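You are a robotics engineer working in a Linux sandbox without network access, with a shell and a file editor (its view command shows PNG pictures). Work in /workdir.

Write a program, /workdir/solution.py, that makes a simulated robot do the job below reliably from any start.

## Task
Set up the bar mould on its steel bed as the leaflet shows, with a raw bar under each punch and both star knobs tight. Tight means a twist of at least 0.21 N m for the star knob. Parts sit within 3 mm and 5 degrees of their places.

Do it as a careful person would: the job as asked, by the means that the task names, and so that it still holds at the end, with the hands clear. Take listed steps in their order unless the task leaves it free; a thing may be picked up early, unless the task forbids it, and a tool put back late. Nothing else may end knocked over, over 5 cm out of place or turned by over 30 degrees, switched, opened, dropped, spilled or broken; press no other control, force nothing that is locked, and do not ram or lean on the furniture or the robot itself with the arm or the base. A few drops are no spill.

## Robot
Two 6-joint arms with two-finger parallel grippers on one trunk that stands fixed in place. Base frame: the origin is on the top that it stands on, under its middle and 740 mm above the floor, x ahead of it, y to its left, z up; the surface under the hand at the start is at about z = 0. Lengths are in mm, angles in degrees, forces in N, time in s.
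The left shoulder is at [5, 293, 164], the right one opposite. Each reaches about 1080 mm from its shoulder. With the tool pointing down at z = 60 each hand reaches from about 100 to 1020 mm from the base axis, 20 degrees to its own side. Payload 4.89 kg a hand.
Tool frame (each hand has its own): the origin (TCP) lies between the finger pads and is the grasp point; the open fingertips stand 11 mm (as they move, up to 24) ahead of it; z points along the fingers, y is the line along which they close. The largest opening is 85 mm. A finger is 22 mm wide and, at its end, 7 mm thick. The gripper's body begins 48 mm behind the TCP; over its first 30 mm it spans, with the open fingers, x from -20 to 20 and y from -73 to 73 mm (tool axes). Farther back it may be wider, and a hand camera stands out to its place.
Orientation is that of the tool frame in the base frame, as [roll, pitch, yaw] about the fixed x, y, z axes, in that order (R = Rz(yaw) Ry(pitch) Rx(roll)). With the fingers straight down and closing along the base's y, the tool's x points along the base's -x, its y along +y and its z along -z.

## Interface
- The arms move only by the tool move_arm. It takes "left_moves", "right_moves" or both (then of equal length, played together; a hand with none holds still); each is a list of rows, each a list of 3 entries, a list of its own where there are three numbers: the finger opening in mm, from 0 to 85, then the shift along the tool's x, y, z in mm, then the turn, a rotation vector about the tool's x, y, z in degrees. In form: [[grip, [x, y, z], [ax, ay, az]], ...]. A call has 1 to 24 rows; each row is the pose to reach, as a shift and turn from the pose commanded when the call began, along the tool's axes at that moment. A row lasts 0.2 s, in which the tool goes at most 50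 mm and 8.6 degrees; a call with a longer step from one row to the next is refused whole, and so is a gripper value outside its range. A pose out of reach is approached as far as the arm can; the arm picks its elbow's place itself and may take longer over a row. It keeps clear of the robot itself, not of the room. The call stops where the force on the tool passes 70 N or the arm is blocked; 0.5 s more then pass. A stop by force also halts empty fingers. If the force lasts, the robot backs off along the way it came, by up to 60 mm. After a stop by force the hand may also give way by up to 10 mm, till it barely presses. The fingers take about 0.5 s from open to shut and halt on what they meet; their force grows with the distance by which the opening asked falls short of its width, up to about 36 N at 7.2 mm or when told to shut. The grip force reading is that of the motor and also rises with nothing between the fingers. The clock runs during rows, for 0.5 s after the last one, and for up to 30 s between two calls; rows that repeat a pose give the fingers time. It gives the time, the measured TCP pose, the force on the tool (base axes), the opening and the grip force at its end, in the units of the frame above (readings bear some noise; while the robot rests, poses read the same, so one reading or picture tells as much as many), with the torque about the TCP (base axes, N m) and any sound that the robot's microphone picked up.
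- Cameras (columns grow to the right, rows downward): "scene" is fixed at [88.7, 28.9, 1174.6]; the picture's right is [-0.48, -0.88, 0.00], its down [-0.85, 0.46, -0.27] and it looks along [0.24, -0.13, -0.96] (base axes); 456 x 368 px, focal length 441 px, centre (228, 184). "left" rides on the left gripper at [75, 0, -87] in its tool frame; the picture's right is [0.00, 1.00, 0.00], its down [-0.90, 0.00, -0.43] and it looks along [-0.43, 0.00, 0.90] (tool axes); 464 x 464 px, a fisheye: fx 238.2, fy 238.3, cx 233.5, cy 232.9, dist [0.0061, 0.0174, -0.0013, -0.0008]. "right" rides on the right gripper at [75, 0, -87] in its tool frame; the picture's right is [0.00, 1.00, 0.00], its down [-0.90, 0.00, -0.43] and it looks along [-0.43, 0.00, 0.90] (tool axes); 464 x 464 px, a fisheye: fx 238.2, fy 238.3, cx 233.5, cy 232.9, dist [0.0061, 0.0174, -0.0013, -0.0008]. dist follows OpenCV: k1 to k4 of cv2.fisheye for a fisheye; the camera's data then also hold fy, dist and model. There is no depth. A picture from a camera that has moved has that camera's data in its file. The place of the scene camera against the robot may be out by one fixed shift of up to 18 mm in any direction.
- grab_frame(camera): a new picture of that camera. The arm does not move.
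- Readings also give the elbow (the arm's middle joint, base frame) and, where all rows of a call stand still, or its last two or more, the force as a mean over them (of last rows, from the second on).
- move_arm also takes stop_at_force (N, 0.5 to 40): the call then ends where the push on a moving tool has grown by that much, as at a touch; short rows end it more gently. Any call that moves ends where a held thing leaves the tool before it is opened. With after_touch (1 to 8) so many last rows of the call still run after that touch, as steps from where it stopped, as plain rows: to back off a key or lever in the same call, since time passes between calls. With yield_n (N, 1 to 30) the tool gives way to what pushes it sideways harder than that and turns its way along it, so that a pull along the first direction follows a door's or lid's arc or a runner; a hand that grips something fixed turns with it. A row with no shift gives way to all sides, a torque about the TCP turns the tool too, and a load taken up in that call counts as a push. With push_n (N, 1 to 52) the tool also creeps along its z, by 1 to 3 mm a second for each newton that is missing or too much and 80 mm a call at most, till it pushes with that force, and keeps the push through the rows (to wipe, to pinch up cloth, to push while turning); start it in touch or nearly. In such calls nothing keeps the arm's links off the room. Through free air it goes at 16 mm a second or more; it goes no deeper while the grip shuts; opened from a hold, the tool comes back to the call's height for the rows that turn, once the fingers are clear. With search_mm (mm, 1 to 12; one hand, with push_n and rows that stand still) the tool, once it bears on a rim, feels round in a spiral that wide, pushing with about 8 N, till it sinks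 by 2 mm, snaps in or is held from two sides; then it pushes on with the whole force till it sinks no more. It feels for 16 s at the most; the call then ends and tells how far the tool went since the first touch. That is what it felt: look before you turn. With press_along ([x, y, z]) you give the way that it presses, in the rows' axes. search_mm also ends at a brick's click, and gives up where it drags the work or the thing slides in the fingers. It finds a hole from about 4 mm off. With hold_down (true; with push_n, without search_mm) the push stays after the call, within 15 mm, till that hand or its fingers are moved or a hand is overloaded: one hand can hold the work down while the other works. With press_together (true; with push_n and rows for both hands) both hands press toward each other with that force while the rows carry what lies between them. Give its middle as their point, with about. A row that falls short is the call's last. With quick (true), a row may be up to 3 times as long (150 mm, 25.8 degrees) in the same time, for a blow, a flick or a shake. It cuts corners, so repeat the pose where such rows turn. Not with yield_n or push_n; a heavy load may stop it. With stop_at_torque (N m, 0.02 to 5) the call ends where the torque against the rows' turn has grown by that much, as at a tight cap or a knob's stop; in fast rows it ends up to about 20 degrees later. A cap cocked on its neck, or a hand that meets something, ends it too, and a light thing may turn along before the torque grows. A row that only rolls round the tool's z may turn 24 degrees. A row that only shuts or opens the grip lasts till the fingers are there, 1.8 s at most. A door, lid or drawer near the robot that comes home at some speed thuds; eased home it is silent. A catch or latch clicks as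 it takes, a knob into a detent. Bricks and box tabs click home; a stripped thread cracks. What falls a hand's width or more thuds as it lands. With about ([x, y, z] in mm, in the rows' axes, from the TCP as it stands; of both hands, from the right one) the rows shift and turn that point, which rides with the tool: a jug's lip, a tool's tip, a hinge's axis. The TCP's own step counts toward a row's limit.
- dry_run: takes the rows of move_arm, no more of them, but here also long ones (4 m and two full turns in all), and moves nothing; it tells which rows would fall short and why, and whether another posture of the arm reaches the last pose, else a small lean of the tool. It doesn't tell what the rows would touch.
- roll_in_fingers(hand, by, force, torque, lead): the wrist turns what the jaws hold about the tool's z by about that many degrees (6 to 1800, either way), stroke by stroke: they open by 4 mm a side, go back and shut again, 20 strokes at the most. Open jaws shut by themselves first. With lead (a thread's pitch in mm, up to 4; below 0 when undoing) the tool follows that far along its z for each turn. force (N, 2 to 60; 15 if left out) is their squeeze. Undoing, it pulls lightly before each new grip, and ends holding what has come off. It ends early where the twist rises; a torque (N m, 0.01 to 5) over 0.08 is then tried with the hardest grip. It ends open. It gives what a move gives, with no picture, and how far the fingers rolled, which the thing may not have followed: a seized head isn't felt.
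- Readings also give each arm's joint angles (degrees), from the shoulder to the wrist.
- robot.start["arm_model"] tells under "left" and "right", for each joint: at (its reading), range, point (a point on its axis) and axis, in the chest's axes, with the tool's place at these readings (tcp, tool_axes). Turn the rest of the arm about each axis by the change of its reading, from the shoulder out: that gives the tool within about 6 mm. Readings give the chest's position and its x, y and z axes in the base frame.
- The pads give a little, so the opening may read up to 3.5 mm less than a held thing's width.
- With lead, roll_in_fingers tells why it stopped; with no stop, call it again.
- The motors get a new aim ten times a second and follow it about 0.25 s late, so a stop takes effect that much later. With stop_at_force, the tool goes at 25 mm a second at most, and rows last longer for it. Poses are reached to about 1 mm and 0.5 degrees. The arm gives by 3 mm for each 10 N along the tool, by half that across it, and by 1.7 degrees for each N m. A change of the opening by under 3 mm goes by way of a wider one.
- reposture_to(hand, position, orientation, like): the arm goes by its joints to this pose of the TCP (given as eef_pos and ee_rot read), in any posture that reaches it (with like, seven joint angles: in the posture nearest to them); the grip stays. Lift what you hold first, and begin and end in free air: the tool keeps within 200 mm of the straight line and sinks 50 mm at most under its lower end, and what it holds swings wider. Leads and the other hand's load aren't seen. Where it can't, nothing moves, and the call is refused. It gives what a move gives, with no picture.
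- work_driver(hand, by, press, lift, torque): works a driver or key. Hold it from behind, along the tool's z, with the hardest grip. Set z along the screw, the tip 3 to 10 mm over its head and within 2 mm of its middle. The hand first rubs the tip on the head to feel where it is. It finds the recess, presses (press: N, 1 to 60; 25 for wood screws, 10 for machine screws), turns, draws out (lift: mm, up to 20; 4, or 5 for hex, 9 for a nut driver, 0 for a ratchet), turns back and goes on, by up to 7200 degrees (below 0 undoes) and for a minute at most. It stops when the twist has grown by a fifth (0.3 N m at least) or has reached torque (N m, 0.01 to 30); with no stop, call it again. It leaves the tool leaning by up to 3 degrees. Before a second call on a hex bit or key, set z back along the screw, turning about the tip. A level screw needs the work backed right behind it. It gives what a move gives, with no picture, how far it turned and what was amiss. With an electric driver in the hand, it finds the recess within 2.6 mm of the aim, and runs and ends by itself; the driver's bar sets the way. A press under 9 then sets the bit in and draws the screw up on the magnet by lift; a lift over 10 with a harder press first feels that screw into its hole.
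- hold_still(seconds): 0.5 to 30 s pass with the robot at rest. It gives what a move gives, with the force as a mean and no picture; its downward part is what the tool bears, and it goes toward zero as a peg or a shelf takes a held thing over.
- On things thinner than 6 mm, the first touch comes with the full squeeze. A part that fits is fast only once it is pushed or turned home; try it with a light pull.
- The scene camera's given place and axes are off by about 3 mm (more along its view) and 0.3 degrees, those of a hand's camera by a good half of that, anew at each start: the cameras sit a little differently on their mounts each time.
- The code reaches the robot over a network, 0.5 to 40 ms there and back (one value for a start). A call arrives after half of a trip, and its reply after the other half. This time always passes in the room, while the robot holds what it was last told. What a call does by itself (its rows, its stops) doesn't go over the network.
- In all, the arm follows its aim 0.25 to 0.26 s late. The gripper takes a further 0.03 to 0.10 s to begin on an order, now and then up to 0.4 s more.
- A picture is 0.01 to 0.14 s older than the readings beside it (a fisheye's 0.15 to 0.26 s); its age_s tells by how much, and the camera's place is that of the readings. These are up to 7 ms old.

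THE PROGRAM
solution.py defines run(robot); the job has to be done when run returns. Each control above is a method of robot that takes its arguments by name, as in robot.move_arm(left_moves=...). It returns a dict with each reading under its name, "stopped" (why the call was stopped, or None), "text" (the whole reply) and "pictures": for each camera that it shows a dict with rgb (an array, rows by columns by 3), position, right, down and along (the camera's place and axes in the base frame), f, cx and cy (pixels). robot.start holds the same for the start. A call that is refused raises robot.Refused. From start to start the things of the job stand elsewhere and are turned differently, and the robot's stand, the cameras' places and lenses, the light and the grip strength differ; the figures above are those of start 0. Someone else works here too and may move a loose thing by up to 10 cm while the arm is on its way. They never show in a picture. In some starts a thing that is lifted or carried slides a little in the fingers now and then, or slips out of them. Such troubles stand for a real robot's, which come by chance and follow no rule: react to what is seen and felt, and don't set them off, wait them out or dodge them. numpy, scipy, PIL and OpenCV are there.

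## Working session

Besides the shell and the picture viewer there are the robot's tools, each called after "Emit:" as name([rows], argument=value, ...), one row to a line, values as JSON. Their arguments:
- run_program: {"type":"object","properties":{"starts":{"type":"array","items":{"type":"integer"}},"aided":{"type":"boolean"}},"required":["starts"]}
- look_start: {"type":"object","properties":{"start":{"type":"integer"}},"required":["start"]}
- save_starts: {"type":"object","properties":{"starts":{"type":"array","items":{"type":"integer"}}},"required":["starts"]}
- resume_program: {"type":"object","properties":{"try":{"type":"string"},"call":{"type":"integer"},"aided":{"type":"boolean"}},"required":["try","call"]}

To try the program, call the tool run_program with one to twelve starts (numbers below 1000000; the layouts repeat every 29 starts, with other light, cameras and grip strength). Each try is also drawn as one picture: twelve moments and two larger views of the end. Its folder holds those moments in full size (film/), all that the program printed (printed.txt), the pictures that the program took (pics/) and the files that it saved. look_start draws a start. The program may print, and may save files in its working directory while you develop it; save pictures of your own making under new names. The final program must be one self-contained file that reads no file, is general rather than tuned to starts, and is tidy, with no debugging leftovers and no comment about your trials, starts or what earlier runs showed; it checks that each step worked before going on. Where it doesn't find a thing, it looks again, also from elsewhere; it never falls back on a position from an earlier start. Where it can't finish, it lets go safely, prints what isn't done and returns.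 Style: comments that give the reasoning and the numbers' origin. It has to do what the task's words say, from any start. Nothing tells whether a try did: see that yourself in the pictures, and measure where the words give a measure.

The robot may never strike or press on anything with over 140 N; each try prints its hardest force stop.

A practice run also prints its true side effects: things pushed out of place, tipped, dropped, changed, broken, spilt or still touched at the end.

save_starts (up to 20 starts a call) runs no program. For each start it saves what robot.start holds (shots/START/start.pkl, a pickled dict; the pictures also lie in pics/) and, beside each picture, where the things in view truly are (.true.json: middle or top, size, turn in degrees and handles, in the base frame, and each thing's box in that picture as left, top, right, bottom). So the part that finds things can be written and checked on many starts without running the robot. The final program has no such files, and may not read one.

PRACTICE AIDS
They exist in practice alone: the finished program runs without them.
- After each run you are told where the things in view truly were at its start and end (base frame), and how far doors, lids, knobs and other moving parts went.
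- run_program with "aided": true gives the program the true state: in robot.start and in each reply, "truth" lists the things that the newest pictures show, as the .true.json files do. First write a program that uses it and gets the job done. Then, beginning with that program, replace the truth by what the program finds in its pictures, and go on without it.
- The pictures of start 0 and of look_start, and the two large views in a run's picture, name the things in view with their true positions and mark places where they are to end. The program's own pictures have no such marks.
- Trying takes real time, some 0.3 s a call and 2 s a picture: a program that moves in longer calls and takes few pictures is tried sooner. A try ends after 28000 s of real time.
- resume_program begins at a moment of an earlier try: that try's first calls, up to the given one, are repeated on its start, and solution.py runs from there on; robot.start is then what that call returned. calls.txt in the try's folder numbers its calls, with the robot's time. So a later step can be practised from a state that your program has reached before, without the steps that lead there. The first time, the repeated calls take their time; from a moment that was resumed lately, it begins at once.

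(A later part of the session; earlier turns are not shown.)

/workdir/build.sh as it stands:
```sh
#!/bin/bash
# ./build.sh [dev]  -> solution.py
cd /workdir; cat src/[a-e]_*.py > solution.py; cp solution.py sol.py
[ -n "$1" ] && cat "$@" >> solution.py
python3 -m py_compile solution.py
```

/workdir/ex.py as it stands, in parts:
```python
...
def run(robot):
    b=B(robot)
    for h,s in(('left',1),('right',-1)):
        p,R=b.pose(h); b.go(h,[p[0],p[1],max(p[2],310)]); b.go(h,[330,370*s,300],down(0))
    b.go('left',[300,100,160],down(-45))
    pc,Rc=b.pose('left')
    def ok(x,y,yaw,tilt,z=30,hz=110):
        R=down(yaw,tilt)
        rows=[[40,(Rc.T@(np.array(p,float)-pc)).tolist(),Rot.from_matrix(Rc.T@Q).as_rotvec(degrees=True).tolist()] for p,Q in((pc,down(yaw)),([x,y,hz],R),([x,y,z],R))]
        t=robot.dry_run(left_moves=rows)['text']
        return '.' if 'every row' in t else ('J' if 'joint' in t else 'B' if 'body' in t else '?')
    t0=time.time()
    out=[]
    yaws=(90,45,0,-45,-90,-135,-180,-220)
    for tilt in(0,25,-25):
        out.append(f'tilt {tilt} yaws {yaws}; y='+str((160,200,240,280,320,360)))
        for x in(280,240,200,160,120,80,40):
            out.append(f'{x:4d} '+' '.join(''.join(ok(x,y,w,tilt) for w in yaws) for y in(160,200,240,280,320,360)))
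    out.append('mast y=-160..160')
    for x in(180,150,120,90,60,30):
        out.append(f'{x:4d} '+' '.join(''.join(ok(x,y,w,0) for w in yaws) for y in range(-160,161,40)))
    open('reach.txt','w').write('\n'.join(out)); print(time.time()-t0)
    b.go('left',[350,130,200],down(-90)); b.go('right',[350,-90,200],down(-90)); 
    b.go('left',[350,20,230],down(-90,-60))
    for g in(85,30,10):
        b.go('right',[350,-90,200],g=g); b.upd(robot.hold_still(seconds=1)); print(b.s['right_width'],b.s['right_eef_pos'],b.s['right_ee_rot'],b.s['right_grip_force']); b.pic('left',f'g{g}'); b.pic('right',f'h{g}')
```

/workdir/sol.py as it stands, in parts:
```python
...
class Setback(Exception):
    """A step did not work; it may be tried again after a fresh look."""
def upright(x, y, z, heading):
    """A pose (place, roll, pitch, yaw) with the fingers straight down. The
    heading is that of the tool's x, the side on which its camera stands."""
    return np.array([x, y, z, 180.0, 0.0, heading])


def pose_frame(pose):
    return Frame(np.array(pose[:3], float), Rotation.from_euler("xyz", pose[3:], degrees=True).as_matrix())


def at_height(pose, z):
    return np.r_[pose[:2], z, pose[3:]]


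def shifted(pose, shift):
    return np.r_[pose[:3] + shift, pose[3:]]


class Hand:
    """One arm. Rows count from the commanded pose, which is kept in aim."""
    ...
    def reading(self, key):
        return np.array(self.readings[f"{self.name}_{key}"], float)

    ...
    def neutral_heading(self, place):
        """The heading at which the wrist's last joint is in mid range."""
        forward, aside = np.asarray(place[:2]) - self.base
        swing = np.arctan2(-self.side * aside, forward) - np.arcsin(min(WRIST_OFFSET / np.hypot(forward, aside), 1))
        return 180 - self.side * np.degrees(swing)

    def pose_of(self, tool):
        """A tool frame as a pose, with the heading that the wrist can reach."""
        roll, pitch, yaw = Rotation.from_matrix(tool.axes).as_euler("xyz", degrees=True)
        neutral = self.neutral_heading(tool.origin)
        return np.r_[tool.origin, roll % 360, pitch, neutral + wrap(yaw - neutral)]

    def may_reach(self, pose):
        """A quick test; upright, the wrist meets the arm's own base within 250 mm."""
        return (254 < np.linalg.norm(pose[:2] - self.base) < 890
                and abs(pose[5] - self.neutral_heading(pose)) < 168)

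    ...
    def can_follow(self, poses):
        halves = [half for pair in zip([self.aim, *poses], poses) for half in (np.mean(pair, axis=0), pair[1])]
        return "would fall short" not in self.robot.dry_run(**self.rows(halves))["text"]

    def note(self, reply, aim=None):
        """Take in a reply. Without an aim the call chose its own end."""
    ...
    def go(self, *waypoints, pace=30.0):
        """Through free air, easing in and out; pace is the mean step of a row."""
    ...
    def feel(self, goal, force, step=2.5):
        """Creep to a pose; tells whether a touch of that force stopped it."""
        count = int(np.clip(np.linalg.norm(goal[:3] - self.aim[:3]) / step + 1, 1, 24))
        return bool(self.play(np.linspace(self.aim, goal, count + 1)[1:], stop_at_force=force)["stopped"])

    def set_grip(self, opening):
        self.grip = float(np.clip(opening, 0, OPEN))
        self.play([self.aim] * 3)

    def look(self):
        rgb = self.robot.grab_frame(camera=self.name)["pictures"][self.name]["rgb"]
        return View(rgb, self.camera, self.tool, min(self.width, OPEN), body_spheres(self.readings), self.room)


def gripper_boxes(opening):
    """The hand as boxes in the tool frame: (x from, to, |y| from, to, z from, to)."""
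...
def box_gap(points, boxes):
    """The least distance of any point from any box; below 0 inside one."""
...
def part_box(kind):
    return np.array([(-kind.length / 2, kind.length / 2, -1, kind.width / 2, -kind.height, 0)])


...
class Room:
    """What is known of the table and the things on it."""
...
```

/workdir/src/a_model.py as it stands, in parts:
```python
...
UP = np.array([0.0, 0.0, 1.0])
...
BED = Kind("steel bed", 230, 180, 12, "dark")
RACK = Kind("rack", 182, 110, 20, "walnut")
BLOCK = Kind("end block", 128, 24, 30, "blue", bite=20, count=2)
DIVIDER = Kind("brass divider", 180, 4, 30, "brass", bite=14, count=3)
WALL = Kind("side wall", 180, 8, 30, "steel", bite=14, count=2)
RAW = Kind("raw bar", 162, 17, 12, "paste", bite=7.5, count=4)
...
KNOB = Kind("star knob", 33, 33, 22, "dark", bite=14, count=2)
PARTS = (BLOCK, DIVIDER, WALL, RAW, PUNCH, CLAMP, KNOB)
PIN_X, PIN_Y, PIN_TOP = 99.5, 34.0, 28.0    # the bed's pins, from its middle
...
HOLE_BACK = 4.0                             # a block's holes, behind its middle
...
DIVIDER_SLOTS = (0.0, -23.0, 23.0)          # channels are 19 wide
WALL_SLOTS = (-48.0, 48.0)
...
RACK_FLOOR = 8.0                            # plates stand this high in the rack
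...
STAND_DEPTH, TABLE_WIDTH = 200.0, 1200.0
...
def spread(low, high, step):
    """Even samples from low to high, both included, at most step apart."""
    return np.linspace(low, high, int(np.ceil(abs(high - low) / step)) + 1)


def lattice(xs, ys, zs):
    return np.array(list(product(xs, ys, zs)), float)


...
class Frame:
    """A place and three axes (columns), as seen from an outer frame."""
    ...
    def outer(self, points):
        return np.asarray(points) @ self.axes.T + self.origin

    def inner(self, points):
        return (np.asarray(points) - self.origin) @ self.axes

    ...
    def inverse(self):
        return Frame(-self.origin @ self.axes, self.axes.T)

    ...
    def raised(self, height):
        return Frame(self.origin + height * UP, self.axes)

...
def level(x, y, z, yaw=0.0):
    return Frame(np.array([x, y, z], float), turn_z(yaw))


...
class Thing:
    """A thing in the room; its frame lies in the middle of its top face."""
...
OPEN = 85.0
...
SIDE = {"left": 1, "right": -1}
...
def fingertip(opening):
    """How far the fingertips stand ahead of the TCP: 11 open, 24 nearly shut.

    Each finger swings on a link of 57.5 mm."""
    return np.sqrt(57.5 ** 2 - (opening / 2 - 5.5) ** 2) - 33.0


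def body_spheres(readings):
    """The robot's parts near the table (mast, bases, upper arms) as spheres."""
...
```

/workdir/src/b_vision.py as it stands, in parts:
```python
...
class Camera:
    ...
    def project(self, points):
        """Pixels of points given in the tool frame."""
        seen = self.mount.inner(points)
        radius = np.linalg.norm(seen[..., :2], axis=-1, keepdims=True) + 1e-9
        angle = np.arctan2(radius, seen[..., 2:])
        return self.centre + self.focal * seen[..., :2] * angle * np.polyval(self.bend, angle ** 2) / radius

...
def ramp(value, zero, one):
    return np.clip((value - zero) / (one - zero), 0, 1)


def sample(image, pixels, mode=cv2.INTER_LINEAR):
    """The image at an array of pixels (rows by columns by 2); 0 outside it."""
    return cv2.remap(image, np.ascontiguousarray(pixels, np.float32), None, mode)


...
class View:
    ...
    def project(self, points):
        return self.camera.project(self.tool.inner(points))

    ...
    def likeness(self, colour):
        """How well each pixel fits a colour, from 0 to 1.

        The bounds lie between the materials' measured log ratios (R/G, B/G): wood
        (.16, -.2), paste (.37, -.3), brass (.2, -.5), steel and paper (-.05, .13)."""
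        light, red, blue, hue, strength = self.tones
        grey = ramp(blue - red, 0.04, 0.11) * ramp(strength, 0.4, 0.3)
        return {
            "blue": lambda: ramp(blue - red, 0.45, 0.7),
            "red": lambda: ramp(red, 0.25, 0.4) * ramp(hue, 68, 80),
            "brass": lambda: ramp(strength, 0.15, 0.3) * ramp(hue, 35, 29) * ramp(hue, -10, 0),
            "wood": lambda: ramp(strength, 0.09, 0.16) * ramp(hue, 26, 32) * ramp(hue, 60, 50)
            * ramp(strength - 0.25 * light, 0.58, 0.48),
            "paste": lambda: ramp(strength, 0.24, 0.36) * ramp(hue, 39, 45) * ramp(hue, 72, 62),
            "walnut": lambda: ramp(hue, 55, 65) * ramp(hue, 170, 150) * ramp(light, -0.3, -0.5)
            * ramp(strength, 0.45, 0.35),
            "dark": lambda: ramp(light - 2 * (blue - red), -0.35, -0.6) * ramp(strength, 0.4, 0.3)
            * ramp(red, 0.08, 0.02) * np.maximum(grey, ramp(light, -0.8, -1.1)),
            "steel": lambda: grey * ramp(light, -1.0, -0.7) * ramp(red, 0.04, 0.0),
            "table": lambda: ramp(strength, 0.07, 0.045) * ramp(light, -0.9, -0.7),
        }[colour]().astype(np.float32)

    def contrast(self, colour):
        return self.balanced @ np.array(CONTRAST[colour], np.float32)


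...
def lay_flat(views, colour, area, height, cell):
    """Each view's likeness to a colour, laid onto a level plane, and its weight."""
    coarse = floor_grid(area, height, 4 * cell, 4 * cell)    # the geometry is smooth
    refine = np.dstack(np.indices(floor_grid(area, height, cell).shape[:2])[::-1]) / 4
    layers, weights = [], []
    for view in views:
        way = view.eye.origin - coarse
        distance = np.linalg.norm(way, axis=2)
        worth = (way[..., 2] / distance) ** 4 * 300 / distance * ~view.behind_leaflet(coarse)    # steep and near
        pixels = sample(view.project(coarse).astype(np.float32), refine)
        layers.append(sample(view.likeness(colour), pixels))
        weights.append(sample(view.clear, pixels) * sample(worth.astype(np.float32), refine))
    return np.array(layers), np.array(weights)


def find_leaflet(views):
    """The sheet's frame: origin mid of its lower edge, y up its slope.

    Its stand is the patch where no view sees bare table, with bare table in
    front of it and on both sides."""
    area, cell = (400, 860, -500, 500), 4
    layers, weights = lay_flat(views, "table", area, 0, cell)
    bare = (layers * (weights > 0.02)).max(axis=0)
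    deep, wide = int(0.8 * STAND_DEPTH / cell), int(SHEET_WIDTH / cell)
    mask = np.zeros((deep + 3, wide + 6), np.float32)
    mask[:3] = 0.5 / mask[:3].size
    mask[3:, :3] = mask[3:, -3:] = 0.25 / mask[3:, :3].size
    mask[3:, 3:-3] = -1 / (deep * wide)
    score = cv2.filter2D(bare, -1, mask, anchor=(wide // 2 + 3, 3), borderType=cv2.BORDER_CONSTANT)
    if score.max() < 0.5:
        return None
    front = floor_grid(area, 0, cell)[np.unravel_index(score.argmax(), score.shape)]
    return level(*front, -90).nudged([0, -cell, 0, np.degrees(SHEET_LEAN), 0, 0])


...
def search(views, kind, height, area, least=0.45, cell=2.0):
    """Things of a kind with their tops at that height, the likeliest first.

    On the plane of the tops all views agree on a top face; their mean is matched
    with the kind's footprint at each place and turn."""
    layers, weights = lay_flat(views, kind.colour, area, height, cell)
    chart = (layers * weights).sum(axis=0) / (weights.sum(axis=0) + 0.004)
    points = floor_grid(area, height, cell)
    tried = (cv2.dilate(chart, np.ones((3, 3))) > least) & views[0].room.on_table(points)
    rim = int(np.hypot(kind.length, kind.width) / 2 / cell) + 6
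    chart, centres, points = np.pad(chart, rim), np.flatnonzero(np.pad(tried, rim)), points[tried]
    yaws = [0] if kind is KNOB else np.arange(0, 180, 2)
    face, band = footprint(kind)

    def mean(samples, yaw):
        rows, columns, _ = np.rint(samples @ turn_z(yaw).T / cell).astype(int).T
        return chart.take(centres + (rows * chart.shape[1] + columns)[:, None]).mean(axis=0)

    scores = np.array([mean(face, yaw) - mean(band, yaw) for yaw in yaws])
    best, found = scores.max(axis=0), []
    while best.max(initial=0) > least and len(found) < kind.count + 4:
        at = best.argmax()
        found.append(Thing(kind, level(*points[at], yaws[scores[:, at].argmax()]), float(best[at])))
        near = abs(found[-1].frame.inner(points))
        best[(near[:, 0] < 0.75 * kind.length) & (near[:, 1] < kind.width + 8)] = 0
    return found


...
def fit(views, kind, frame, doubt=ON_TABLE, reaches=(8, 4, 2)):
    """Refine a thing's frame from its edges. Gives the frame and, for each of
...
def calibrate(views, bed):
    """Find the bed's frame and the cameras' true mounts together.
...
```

View /workdir/v/m.png

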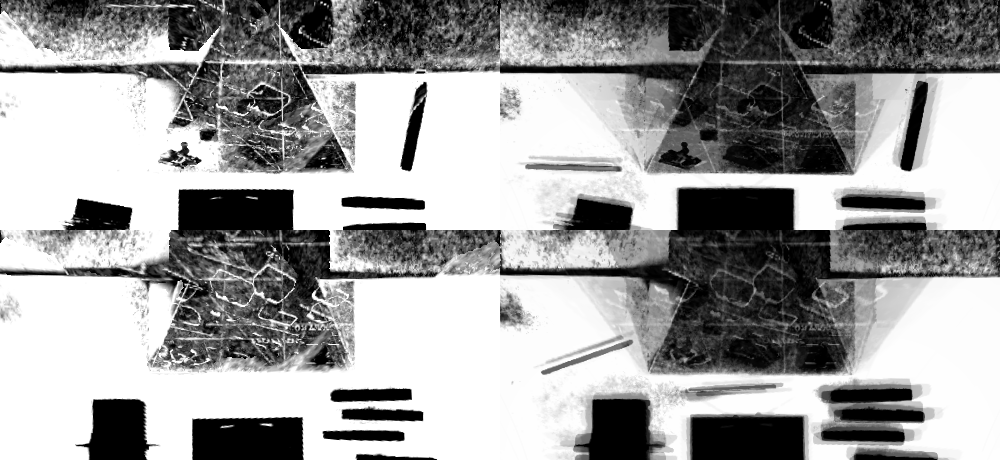

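```bash
cd /workdir; python3 - <<'E'
b=open('src/b_vision.py').read()
b=b.replace('''    """Each view's likeness to a colour, laid onto a level plane, and its weight."""''','''    """The views' mean likeness to a colour, laid onto a level plane."""''')
b=b.replace('''    layers, weights = [], []
''','''    votes = weights = np.float32(0)
''')
b=b.replace('''        layers.append(sample(view.likeness(colour), pixels))
        weights.append(sample(view.clear, pixels) * sample(worth.astype(np.float32), refine))
    return np.array(layers), np.array(weights)
''','''        weight = sample(view.clear, pixels) * sample(worth.astype(np.float32), refine)
        votes, weights = votes + weight * sample(view.likeness(colour), pixels), weights + weight
    return votes / (weights + 0.004)
''')
b=b.replace('''    layers, weights = lay_flat(views, "table", area, 0, cell)
    bare = (layers * (weights > 0.02)).max(axis=0)
    deep, wide = int(0.8 * STAND_DEPTH''','''    bare = lay_flat(views, "table", area, 0, cell)
    deep, wide = int(0.4 * STAND_DEPTH''')
b=b.replace('''    layers, weights = lay_flat(views, kind.colour, area, height, cell)
    chart = (layers * weights).sum(axis=0) / (weights.sum(axis=0) + 0.004)
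''','''    chart = lay_flat(views, kind.colour, area, height, cell)
''')
b=b.replace('''Its stand is the patch where no view sees bare table, with bare table in
    front of it and on both sides."""''','''It is the patch of its width that is not table, with bare table in front of
    it and on both sides."""''')
b=b.replace('ramp(strength, 0.07, 0.045)','ramp(strength, 0.065, 0.03)').replace('if score.max() < 0.5:','if score.max() < 0.3:')
open('src/b_vision.py','w').write(b)
E
./build.sh; python3 t1.py
cat > src/d_job.py <<'E'
# ------------------------------------------------------------------ the job

CARRY_Z = 150.0    # a held part then clears the studs and knobs by 10 mm or more
FINGERS_DOWN = np.diag([1.0, -1.0, -1.0])
IN_FINGERS = (6, 0.7, 2, 0.3, 2, 0.7)    # a part can slide and pivot between the pads


def side_park(hand):
    return upright(330, 370 * hand.side, 300, 180)


def high_park(hand):
    """Swings the shoulder back, so that the other hand can work at this arm's base."""
    return upright(150, 10 * hand.side, 630, 180)


def survey_poses(hand):
    """Views of the hand's half of the table, all above the leaflet's top."""
    near = upright(250, 130 * hand.side, 280, 180)
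    near[4] = -15
    return [side_park(hand), upright(570, 330 * hand.side, 310, 180), upright(480, 80 * hand.side, 310, 180), near]


@dataclass
class Plan:
    """One way to take a thing to a seat."""
    hand: Hand
    thing: Thing
    hold: Frame       # the tool, seen from the part
    spin: float       # of the part in its seat, where its symmetry allows one
    opening: float
    cost: float = 0.0

    @property
    def pick(self):
        return self.hand.pose_of(self.thing.frame @ self.hold)


class Job:
    def __init__(self, robot):
        self.robot, self.room, readings = robot, Room(), dict(robot.start)
        self.hands = [Hand(name, robot, readings, self.room) for name in SIDE]

    def other(self, hand):
        return self.hands[hand is self.hands[0]]

    # ---- getting about

    def path_gap(self, hand, poses, obstacles, load):
        gap = 30.0
        for start, end in zip([hand.aim, *poses], poses):
            count = int(max(np.linalg.norm(end[:3] - start[:3]) / 15, abs(end[5] - start[5]) / 8)) + 2
            for pose in np.linspace(start, end, count):
                tool = pose_frame(pose)
                gap = min(gap, box_gap(tool.inner(obstacles), gripper_boxes(min(hand.width, OPEN))))
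                if load:
                    held, spheres = tool @ load.frame, body_spheres(hand.readings)
                    gap = min(gap, box_gap(held.inner(obstacles), part_box(load.kind)))
                    spine = held.outer(lattice(spread(-load.kind.length / 2, load.kind.length / 2, 20), [0], [-10]))
                    gap = min(gap, (np.linalg.norm(spine[:, None] - spheres[:, :3], axis=2) - spheres[:, 3]).min() - 5)
        return gap

    def route(self, hand, goal, load=None, then=()):
        """Waypoints to a pose that keep clear of the leaflet, the wall and the robot."""
        start, z = hand.aim, max(hand.aim[2], goal[2])
        front = self.room.sheet.origin[0] - 110
        hub = lambda heading: upright(min(front, 380), 120 * hand.side, z, heading)
        back = lambda pose: np.r_[min(pose[0], front), pose[1], z, pose[3:]]
        over = lambda pose: at_height(pose, max(z, 340))
        routes = [[goal], [back(start), back(goal), goal], [hub(start[5]), hub(goal[5]), goal],
                  [back(start), hub(start[5]), hub(goal[5]), back(goal), goal], [over(start), over(goal), goal]]
        obstacles = self.room.obstacles()
        obstacles = obstacles[obstacles[:, 2] > 95]
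        gaps = []
        for poses in routes:
            gaps.append(self.path_gap(hand, poses, obstacles, load))
            if gaps[-1] > 15 and hand.can_follow([*poses, *then]):
                return poses
        for k in np.argsort(gaps)[::-1]:
            if 0 < gaps[k] <= 15 and hand.can_follow([*routes[k], *then]):
                return routes[k]
        return None

    def travel(self, hand, goal, load=None):
        if np.abs(hand.aim - goal).max() < 2:
            return
        poses = self.route(hand, goal, load)
        if poses is None:
            raise Setback(f"no free way for the {hand.name} arm")
        hand.go(*poses)

    def make_room(self, hand, place):
        """Park the other arm so that this hand can work at a place."""
        other = self.other(hand)
        crowded = place[1] * other.side > 130
        park = high_park(other) if crowded else side_park(other)
        if np.abs(other.aim - park).max() > 5:
            if crowded or other.aim[2] > 500:
                self.travel(hand, side_park(hand))
            self.travel(other, park)

    # ---- finding things

    def sweep(self, hand):
        views = []
        for pose in survey_poses(hand):
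            hand.go(pose)
            views.append(hand.look())
        hand.go(side_park(hand))
        return views

    def bed_poses(self, hand):
        """Views of the whole bed from its four sides."""
        poses = [hand.pose_of(self.room.bed @ level(0, 0, 140, yaw) @ Frame(np.array([-40.0, 0, 0]), FINGERS_DOWN))
                 for yaw in range(0, 360, 90)]
        return sorted(filter(hand.may_reach, poses), key=lambda pose: -hand.side * pose[5])

    def first_survey(self):
        room = self.room
        for hand in sorted(self.hands, key=lambda hand: -hand.side * hand.aim[1]):
            hand.go(at_height(hand.aim, max(hand.aim[2], 310)), side_park(hand))
        views = [view for hand in self.hands for view in self.sweep(hand)]
        room.sheet = find_leaflet(views)
        beds = search(views, BED, BED.height, room.area, cell=3)
        if room.sheet is None or not beds:
            raise Setback("the bed or the leaflet was not seen")
        room.bed = beds[0].frame
        close = []
        for hand in self.hands[::-1]:
            self.make_room(hand, [400, 0])
            for pose in self.bed_poses(hand):
                self.travel(hand, pose)
                close.append(hand.look())
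        room.bed, scatter = calibrate(views + close, room.bed)
        log("bed", room.bed.origin, room.bed.yaw, scatter, "sheet", room.sheet.origin)
        self.take_stock(views)

    def take_stock(self, views):
        room = self.room
        room.things = []
        for kind in (RACK, *PARTS):
            heights = [kind.height] + [kind.height + RACK_FLOOR] * (kind in (DIVIDER, WALL))
            found = [thing for height in heights for thing in search(views, kind, height, room.area, 0.3 if kind is RACK else 0.45)]
            kept = []
            for thing in sorted(found, key=lambda thing: -thing.score):
                if all(np.linalg.norm(thing.frame.origin - other.frame.origin) > 25 for other in kept):
                    kept.append(thing)
            log(kind.name, [(*t.frame.origin.astype(int).tolist(), round(t.frame.yaw), round(t.score, 2)) for t in kept])
            room.things += kept[:kind.count]

    # ---- planning

    def plans(self, seat, things):
        kind, room = seat.kind, self.room
        around_seat = room.obstacles()
        plans = []
        offsets = [0] if kind is KNOB else [d for d in (0, -15, -30, 30, -45, 45, -60, 60) if abs(d) < kind.length / 2 - 15]
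        headings = range(0, 360, 36) if kind is KNOB else (0, 180)
        spins = {KNOB: range(0, 360, 30), BLOCK: [0]}.get(kind, (0, 180))
        for thing in things:
            around = room.obstacles(but=thing)
            for heading, offset in product(headings, offsets):
                hold = level(0, 0, 0, heading) @ Frame(np.array([offset, 0, fingertip(kind.width) - kind.bite]), FINGERS_DOWN)
                tool = thing.frame @ hold
                local = tool.inner(around)
                gaps = {play: min(box_gap(local, gripper_boxes(kind.width + 2 * play)), play) for play in (6, 4, 3, 2, 1.5)}
                play = max(gaps, key=gaps.get)
                hover_gap = box_gap(tool.raised(HOVER).inner(around), gripper_boxes(OPEN))
                if gaps[play] < 0.3 or hover_gap < 3:
                    continue
                for spin in spins:
                    put = room.bed @ seat.frame @ level(0, 0, 0, spin) @ hold
                    put = put.raised(RAW_DROP if kind is RAW else 0)
                    put_gap = box_gap(put.inner(around_seat), gripper_boxes(kind.width + 6))
                    if put_gap < 0.3:
                        continue
                    for hand in self.hands:
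                        first, last = hand.pose_of(tool), hand.pose_of(put)
                        if not (hand.may_reach(first) and hand.may_reach(last)):
                            continue
                        cost = (abs(offset + 15) / 15 + 8 / gaps[play] + 4 / put_gap + 20 / hover_gap + abs(first[5] - last[5]) / 120
                                + max(0, -hand.side * first[1]) / 60 + abs(last[5] - hand.neutral_heading(last)) / (60 if kind is KNOB else 200))
                        plans.append(Plan(hand, thing, hold, spin, kind.width + 2 * play, cost))
        return sorted(plans, key=lambda plan: plan.cost)

    def approach(self, seat):
        things = [thing for thing in self.room.things if thing.kind is seat.kind]
        for plan in self.plans(seat, things)[:40]:
            self.make_room(plan.hand, plan.pick)
            poses = self.route(plan.hand, shifted(plan.pick, HOVER * UP), then=[plan.pick, at_height(plan.pick, CARRY_Z)])
            if poses:
                plan.hand.go(*poses)
                return plan
        raise Setback(f"no way to grip a {seat.kind.name}")

    def fill(self, seat):
        kind, room = seat.kind, self.room
        plan = self.approach(seat)
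        hand, thing = plan.hand, plan.thing
        for _ in range(3):
            view = hand.look()
            frame = thing.frame
            if kind is KNOB:
                frame = lobe_turn(view, frame)
            frame, good = fit([view], kind, frame)
            if kind is BLOCK:
                frame = slot_side(view, frame)
            log(kind.name, "seen", frame.origin, frame.yaw, good, "moved", frame.origin - thing.frame.origin)
            thing.frame = frame
            plans = self.plans(seat, [thing])
            plans.sort(key=lambda p: p.cost + 5 * (p.hand is not hand) + abs(p.pick[5] - hand.aim[5]) / 60)
            plan = plans[0]
            if plan.hand is hand and abs(plan.pick[5] - hand.aim[5]) < 40:
                break
            hand.go(at_height(hand.aim, CARRY_Z))
            hand = plan.hand
            self.make_room(hand, plan.pick)
            self.travel(hand, shifted(plan.pick, HOVER * UP))
        pick = plan.pick
        log("  plan", hand.name, plan.hold.origin, plan.spin, plan.opening, plan.cost)
        hand.grip = plan.opening
        hand.go(shifted(pick, (kind.bite + 6) * UP), pace=10)
        log("  down", hand.feel(pick, 8, 5), hand.pose - pick)
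        hand.set_grip(0 if kind is not RAW else kind.width - 4)
        log("  grip", hand.width, hand.reading("grip_force"), hand.reading("force"), hand.pose - pick)
        load = Thing(kind, plan.hold.inverse())
        hand.go(shifted(pick, 25 * UP), pace=8)
        room.things.remove(thing)
        hand.go(at_height(pick, CARRY_Z))
        self.in_hand(hand, load)
        goal = room.bed @ seat.frame @ level(0, 0, 0, plan.spin)
        put = hand.pose_of(goal @ plan.hold)
        self.travel(hand, at_height(put, CARRY_Z), load)
        hand.go(shifted(put, (seat.travel + 12) * UP), pace=15)
        load = self.in_hand(hand, load)
        slide = (plan.hold @ load.frame).origin
        put = hand.pose_of(goal @ level(-slide[0], 0, 0) @ plan.hold)
        hand.go(shifted(put, (seat.travel + 3) * UP), pace=5)
        if kind is RAW:
            put = shifted(put, RAW_DROP * UP)
        stopped = hand.feel(shifted(put, -(0 if kind is RAW else 1.5) * UP), 8, 2 if kind is not KNOB else 1)
        log("  insert", stopped, hand.pose - put, hand.reading("force"), hand.reading("moment"), sound(hand))
        if kind is KNOB:
            for _ in range(6):
                r = hand.note(self.robot.roll_in_fingers(hand=hand.name, by=1800, lead=1.25, torque=0.35))
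                log("  roll", hand.pose - put, r["stopped"], sound(hand), hand.width)
                if r["stopped"] or "twist" in r["text"]:
                    break
        elif hand.pose[2] - put[2] > 2:
            r = hand.play([hand.aim] * 6, push_n=12, search_mm=3)
            log("  search", hand.pose - put, hand.reading("force"), hand.reading("moment"), sound(hand))
        hand.set_grip(kind.width + 6)
        log("  release", hand.pose - put, hand.reading("force"), sound(hand))
        seat.filled = True
        hand.go(upright(*hand.aim[:2], CARRY_Z, hand.aim[5]), pace=20)
        hand.set_grip(OPEN)
        view = hand.look()
        frame, good = fit([view], kind, goal, (2, 2, 4, 0.1, 2, 1), (4, 2))
        log("  seated", goal.inner(frame.origin), Rotation.from_matrix(goal.axes.T @ frame.axes).as_rotvec(degrees=True), good)
        frame, good = fit([view], BED, room.bed)
        log("  bed", room.bed.inner(frame.origin), frame.yaw - room.bed.yaw, good, hand.readings["clock"])

    def in_hand(self, hand, load):
        view = hand.look()
        frame, good = fit([view], load.kind, hand.tool @ load.frame, IN_FINGERS, (12, 4, 2))
        change = (hand.tool @ load.frame).inverse() @ frame
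        log("  held", hand.width, change.origin, Rotation.from_matrix(change.axes).as_rotvec(degrees=True), good, hand.reading("force"))
        return Thing(load.kind, hand.tool.inverse() @ frame)


HOVER = 75.0
RAW_DROP = 27.0


def patch(view, image, frame, points):
    return sample(image, view.project(frame.outer(points))[None])[0]


def lobe_turn(view, frame):
    """The knob's frame, turned so that its x points at a lobe."""
    angles = np.radians(np.arange(0, 360, 5))
    ring = np.column_stack([np.cos(angles), np.sin(angles), 0 * angles])
    dark = patch(view, view.contrast("dark"), frame, 15.7 * ring - 3 * UP)
    return frame @ level(0, 0, 0, np.degrees(np.angle(dark @ np.exp(5j * angles))) / 5)


def slot_side(view, frame):
    """The block's frame, turned so that its y points to the slotted side."""
    gaps = np.vstack([lattice(np.r_[DIVIDER_SLOTS, WALL_SLOTS], (6, 8, 10), [0]),
                      lattice((-PIN_Y - 1, 1 - PIN_Y, PIN_Y - 1, PIN_Y + 1), (-HOLE_BACK - 1, 1 - HOLE_BACK), [0])])
    both = [frame, frame @ level(0, 0, 0, 180)]
    return min(both, key=lambda side: patch(view, view.contrast("blue"), side, gaps).mean())


def run(robot):
    job = Job(robot)
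    job.first_survey()
    for seat in job.room.seats:
        job.fill(seat)
E
cat > dev.py <<'E'


# ---- development hooks
import pickle, time
np.set_printoptions(precision=2, suppress=True, linewidth=250)
def log(*a):
    open('log.txt', 'a').write(' '.join(f'{x:.2f}' if isinstance(x, (float, np.floating)) else str(x) for x in a) + '\n')
_std = ('clock', 'left_', 'right_', 'chest', 'left joints', 'right joints')
def sound(hand):
    return [l for l in hand.readings['text'].split('\n') if not l.startswith(_std)]
_look = Hand.look
_n = [0]
def _l(self):
    v = _look(self)
    pickle.dump(dict(n=_n[0], h=self.name, pose=self.pose, width=self.width, spheres=v.spheres, mount=(v.camera.mount.origin, v.camera.mount.axes),
                     sheet=self.room.sheet and self.room.sheet.origin, bed=self.room.bed and (*self.room.bed.origin, self.room.bed.yaw)), open('views.pkl', 'ab'))
    open('log.txt', 'a').write(f'<{_n[0]}>')
    _n[0] += 1
    return v
Hand.look = _l
E
./build.sh dev.py
```

```text
[508.  -8.   0.]
[(array([390.,  28.,  12.]), np.float64(89.99999999999999), 0.7427159547805786)]
[391.08  27.87  12.  ] 89.79735011892072 0.09468873500254943 2.588702917098999
end block 30 [(174, 242, 98, 0.82), (44, 274, 90, 0.66)]
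brass divider 38 [(286, 316, 80, 0.69), (324, 310, 80, 0.59), (362, 302, 80, 0.56)]
side wall 30 [(522, 350, 90, 0.76), (400, 300, 80, 0.7), (164, 232, 98, 0.27), (32, 266, 90, 0.22)]
side wall 38 [(400, 298, 80, 0.79), (520, 344, 88, 0.57), (36, 262, 90, 0.21)]
raw bar 12 [(140, -98, 98, 0.77), (200, -234, 84, 0.77), (252, -284, 92, 0.74), (306, -218, 90, 0.74)]
punch 32 [(598, -328, 168, 0.88), (400, -268, 92, 0.87), (352, -250, 84, 0.81), (452, -266, 88, 0.79)]
clamp bar 14 [(150, 40, 178, 0.79)]
star knob 22 [(50, -266, 0, 0.92), (230, 128, 0, 0.82), (108, -344, 0, 0.51), (466, -70, 0, 0.37), (312, -70, 0, 0.37), (466, 124, 0, 0.37)]
rack 20 [(384, 300, 170, 0.5)]
8.34065866470337
[568.   4.   0.]
[(array([396.,   4.,  12.]), np.float64(89.99999999999999), 0.7308743000030518)]
[395.73   3.13  12.  ] 90.54251955916604 0.10441738697770035 3.0070900917053223
end block 30 [(230, 202, 110, 0.79), (118, 280, 24, 0.72)]
brass divider 38 [(388, 258, 90, 0.71), (426, 258, 90, 0.7), (350, 260, 90, 0.65)]
side wall 30 [(532, 34, 92, 0.75), (594, 326, 110, 0.74), (316, -24, 90, 0.23), (126, 296, 22, 0.22), (208, 220, 110, 0.21)]
side wall 38 [(530, 32, 92, 0.65), (592, 324, 110, 0.54), (228, 172, 112, 0.23), (102, 282, 22, 0.21)]
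raw bar 12 [(132, -20, 124, 0.79), (346, -252, 92, 0.74), (308, -284, 88, 0.74), (228, -186, 118, 0.73)]
punch 32 [(526, -244, 92, 0.89), (488, -266, 88, 0.87), (398, -294, 86, 0.86), (446, -230, 90, 0.84)]
clamp bar 14 [(252, 22, 96, 0.87)]
star knob 22 [(108, -180, 0, 0.89), (302, 204, 0, 0.77), (108, -346, 0, 0.43), (318, -98, 0, 0.37), (468, 100, 0, 0.37), (470, -94, 0, 0.37)]
rack 20 [(446, 260, 0, 0.52)]
9.107969999313354
```

Emit:
run_program(starts=[0])

```text
start 0: the program crashed; ended at 46 s after 39 calls; force stops 0; side effects: none; picture: runs/009_start0/film.png
truly, at the start (base frame, mm): steel mould bed middle [419.0, -41.0, 41.0], turned -88.0 degrees; slotted end block middle [113.0, 47.0, 15.0], turned 30.0 degrees; slotted end block middle [225.0, 243.0, 15.0], turned -15.0 degrees; brass divider middle [384.0, 241.0, 23.0], turned -94.0 degrees; brass divider middle [422.0, 238.0, 23.0], turned -94.0 degrees; brass divider middle [460.0, 236.0, 23.0], turned -94.0 degrees; thick side wall middle [498.0, 233.0, 23.0], turned -94.0 degrees; thick side wall middle [536.0, 231.0, 23.0], turned -94.0 degrees; raw paste bar middle [142.0, -272.0, 6.0], turned -31.0 degrees; wooden punch middle [402.0, -298.0, 16.0], turned -89.0 degrees; raw paste bar middle [253.0, -312.0, 6.0], turned 88.0 degrees; wooden punch middle [436.0, -284.0, 16.0], turned -90.0 degrees; raw paste bar middle [310.0, -279.0, 6.0], turned 87.0 degrees; wooden punch middle [505.0, -259.0, 16.0], turned -97.0 degrees; raw paste bar middle [357.0, -258.0, 6.0], turned 91.0 degrees; wooden punch middle [674.0, -352.0, 16.0], turned 42.0 degrees
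truly, at the end (base frame, mm): steel mould bed middle [419.0, -41.0, 41.0], turned -88.0 degrees; slotted end block middle [113.0, 47.0, 15.0], turned 30.0 degrees; slotted end block middle [225.0, 243.0, 15.0], turned -15.0 degrees; brass divider middle [384.0, 241.0, 23.0], turned -94.0 degrees; brass divider middle [422.0, 238.0, 23.0], turned -94.0 degrees; brass divider middle [460.0, 236.0, 23.0], turned -94.0 degrees; thick side wall middle [498.0, 233.0, 23.0], turned -94.0 degrees; thick side wall middle [536.0, 231.0, 23.0], turned -94.0 degrees; raw paste bar middle [142.0, -272.0, 6.0], turned -31.0 degrees; wooden punch middle [402.0, -298.0, 16.0], turned -89.0 degrees; raw paste bar middle [253.0, -312.0, 6.0], turned 88.0 degrees; wooden punch middle [436.0, -284.0, 16.0], turned -90.0 degrees; raw paste bar middle [310.0, -279.0, 6.0], turned 87.0 degrees; wooden punch middle [505.0, -259.0, 16.0], turned -97.0 degrees; raw paste bar middle [357.0, -258.0, 6.0], turned 91.0 degrees; wooden punch middle [674.0, -352.0, 16.0], turned 42.0 degrees
Traceback (most recent call last):
  File "solution.py", line 1000, in run
    job.first_survey()
    ~~~~~~~~~~~~~~~~^^
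  File "solution.py", line 833, in first_survey
    self.make_room(hand, [400, 0])
    ~~~~~~~~~~~~~~^^^^^^^^^^^^^^^^
  File "solution.py", line 803, in make_room
    self.travel(other, park)
    ~~~~~~~~~~~^^^^^^^^^^^^^
  File "solution.py", line 792, in travel
    raise Setback(f"no free way for the {hand.name} arm")
<run_path>.Setback: no free way for the right arm
```

```bash
cd /workdir; D=$(ls -d runs/* | tail -1); cat $D/log.txt
```

```text
<0><1><2><3><4><5><6><7><8><9><10><11>
```

```bash
cd /workdir && ls && cat build.sh dev.py && cat src/a_model.py
```

```text
__pycache__
base.py
build.sh
cal0.py
col.py
dev.py
ex.py
lay.py
pics
runs
shots
sol.py
solution.py
src
start0
t1.py
t2.py
v
vt.py
#!/bin/bash
# ./build.sh [dev]  -> solution.py
cd /workdir; cat src/[a-e]_*.py > solution.py; cp solution.py sol.py
[ -n "$1" ] && cat "$@" >> solution.py
python3 -m py_compile solution.py


# ---- development hooks
import pickle, time
np.set_printoptions(precision=2, suppress=True, linewidth=250)
def log(*a):
    open('log.txt', 'a').write(' '.join(f'{x:.2f}' if isinstance(x, (float, np.floating)) else str(x) for x in a) + '\n')
_std = ('clock', 'left_', 'right_', 'chest', 'left joints', 'right joints')
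def sound(hand):
    return [l for l in hand.readings['text'].split('\n') if not l.startswith(_std)]
_look = Hand.look
_n = [0]
def _l(self):
    v = _look(self)
    pickle.dump(dict(n=_n[0], h=self.name, pose=self.pose, width=self.width, spheres=v.spheres, mount=(v.camera.mount.origin, v.camera.mount.axes),
                     sheet=self.room.sheet and self.room.sheet.origin, bed=self.room.bed and (*self.room.bed.origin, self.room.bed.yaw)), open('views.pkl', 'ab'))
    open('log.txt', 'a').write(f'<{_n[0]}>')
    _n[0] += 1
    return v
Hand.look = _l
"""Set up the four-bar mould on its steel bed, in the order of the leaflet.

The leaflet's steps: two end blocks on the bed's pins, slots inward; three
dividers and two side walls in the slots; a raw bar in each channel; a punch on
each bar; the clamp bar over the studs; both star knobs screwed tight.

Everything is found with the hand cameras, whose mounts are first calibrated on
the bed. Each part is looked at just before it is gripped, in the fingers just
before it is fitted, and in its seat afterwards. Units: mm, degrees, N, N m.
"""
from dataclasses import dataclass, replace
from functools import cached_property
from itertools import product

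import cv2
import numpy as np
from scipy.optimize import least_squares
from scipy.spatial.transform import Rotation

UP = np.array([0.0, 0.0, 1.0])


# ------------------------------------------------------------------ the kit

@dataclass(frozen=True)
class Kind:
    """A sort of thing. Its own x runs along its length, its z upward."""
    name: str
    length: float
    width: float
    height: float
    colour: str
    bite: float = 0.0    # how far the fingertips reach below its top
    count: int = 1


# Sizes are those of the kit. A bite leaves the fingertips 2 mm or more over
# whatever is beside the part: the table, the rack or the mould's plates.
BED = Kind("steel bed", 230, 180, 12, "dark")
RACK = Kind("rack", 182, 110, 20, "walnut")
BLOCK = Kind("end block", 128, 24, 30, "blue", bite=20, count=2)
DIVIDER = Kind("brass divider", 180, 4, 30, "brass", bite=14, count=3)
WALL = Kind("side wall", 180, 8, 30, "steel", bite=14, count=2)
RAW = Kind("raw bar", 162, 17, 12, "paste", bite=7.5, count=4)
PUNCH = Kind("punch", 165, 18, 32, "wood", bite=11, count=4)
CLAMP = Kind("clamp bar", 186, 28, 14, "red", bite=11)
KNOB = Kind("star knob", 33, 33, 22, "dark", bite=14, count=2)
PARTS = (BLOCK, DIVIDER, WALL, RAW, PUNCH, CLAMP, KNOB)

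PIN_X, PIN_Y, PIN_TOP = 99.5, 34.0, 28.0    # the bed's pins, from its middle
STUD_Y, STUD_TOP = 76.0, 82.0               # its two M8 studs
HOLE_BACK = 4.0                             # a block's holes, behind its middle
SLOT_DEPTH = 8.0
DIVIDER_SLOTS = (0.0, -23.0, 23.0)          # channels are 19 wide
WALL_SLOTS = (-48.0, 48.0)
CHANNELS = (-11.5, 11.5, -34.5, 34.5)
RACK_FLOOR = 8.0                            # plates stand this high in the rack
LOBE_AT, LOBE_RADIUS = 10.0, 7.0            # the five round lobes of a knob

# The leaflet is an A3 sheet that leans back on a stand against the room's wall.
SHEET_WIDTH, SHEET_LENGTH, SHEET_LEAN = 424.0, 305.0, np.radians(58)
STAND_DEPTH, TABLE_WIDTH = 200.0, 1200.0


def wrap(angle, period=360.0):
    return (angle + period / 2) % period - period / 2


def turn_z(angle):
    return Rotation.from_euler("z", angle, degrees=True).as_matrix()


def turn_by(vector):
    return Rotation.from_rotvec(vector, degrees=True).as_matrix()


def spread(low, high, step):
    """Even samples from low to high, both included, at most step apart."""
    return np.linspace(low, high, int(np.ceil(abs(high - low) / step)) + 1)


def lattice(xs, ys, zs):
    return np.array(list(product(xs, ys, zs)), float)


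@dataclass(frozen=True, eq=False)
class Frame:
    """A place and three axes (columns), as seen from an outer frame."""
    origin: np.ndarray
    axes: np.ndarray

    def outer(self, points):
        return np.asarray(points) @ self.axes.T + self.origin

    def inner(self, points):
        return (np.asarray(points) - self.origin) @ self.axes

    def __matmul__(self, other):
        return Frame(self.outer(other.origin), self.axes @ other.axes)

    def inverse(self):
        return Frame(-self.origin @ self.axes, self.axes.T)

    def nudged(self, change):
        """Shifted along and turned about its own axes by six numbers."""
        return self @ Frame(np.asarray(change[:3], float), turn_by(change[3:]))

    def raised(self, height):
        return Frame(self.origin + height * UP, self.axes)

    @property
    def yaw(self):
        return np.degrees(np.arctan2(self.axes[1, 0], self.axes[0, 0]))


def level(x, y, z, yaw=0.0):
    return Frame(np.array([x, y, z], float), turn_z(yaw))


@dataclass(eq=False)
class Thing:
    """A thing in the room; its frame lies in the middle of its top face."""
    kind: Kind
    frame: Frame
    score: float = 1.0


# ---------------------------------------------------------------- the robot

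OPEN = 85.0
ARM_BASE = {"left": np.array([60.0, 420.0]), "right": np.array([60.0, -420.0])}
SIDE = {"left": 1, "right": -1}
SHOULDER_Z, SHOULDER_OFFSET, WRIST_OFFSET = 164.0, 138.0, 127.0    # from arm_model


def fingertip(opening):
    """How far the fingertips stand ahead of the TCP: 11 open, 24 nearly shut.

    Each finger swings on a link of 57.5 mm."""
    return np.sqrt(57.5 ** 2 - (opening / 2 - 5.5) ** 2) - 33.0


def body_spheres(readings):
    """The robot's parts near the table (mast, bases, upper arms) as spheres."""
    rods = [([0, 0, 15], [0, 0, 60], 52), ([45, 0, 100], [-90, 0, 100], 32),
            ([0, 0, 110], [-165, 0, 770], 22)]
    for name, base in ARM_BASE.items():
        swing = np.radians(readings[name + "_joint angles"][0])
        aside = -np.array([np.sin(swing), SIDE[name] * np.cos(swing), 0])
        hub = np.array([*base, SHOULDER_Z])
        shoulder = hub + SHOULDER_OFFSET * aside
        rods += [([*base, 0], [*base, 10], 76), ([*base, 40], hub, 62), (hub, shoulder + 20 * aside, 66),
                 (shoulder, readings[name + "_elbow"] + SHOULDER_OFFSET * aside, 56)]
    spheres = []
    for start, end, radius in rods:
        way = np.subtract(end, start)
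        for share in spread(0, 1, 0.6 * radius / np.linalg.norm(way)):
            spheres.append([*(start + share * way), radius])
    return np.array(spheres)
```

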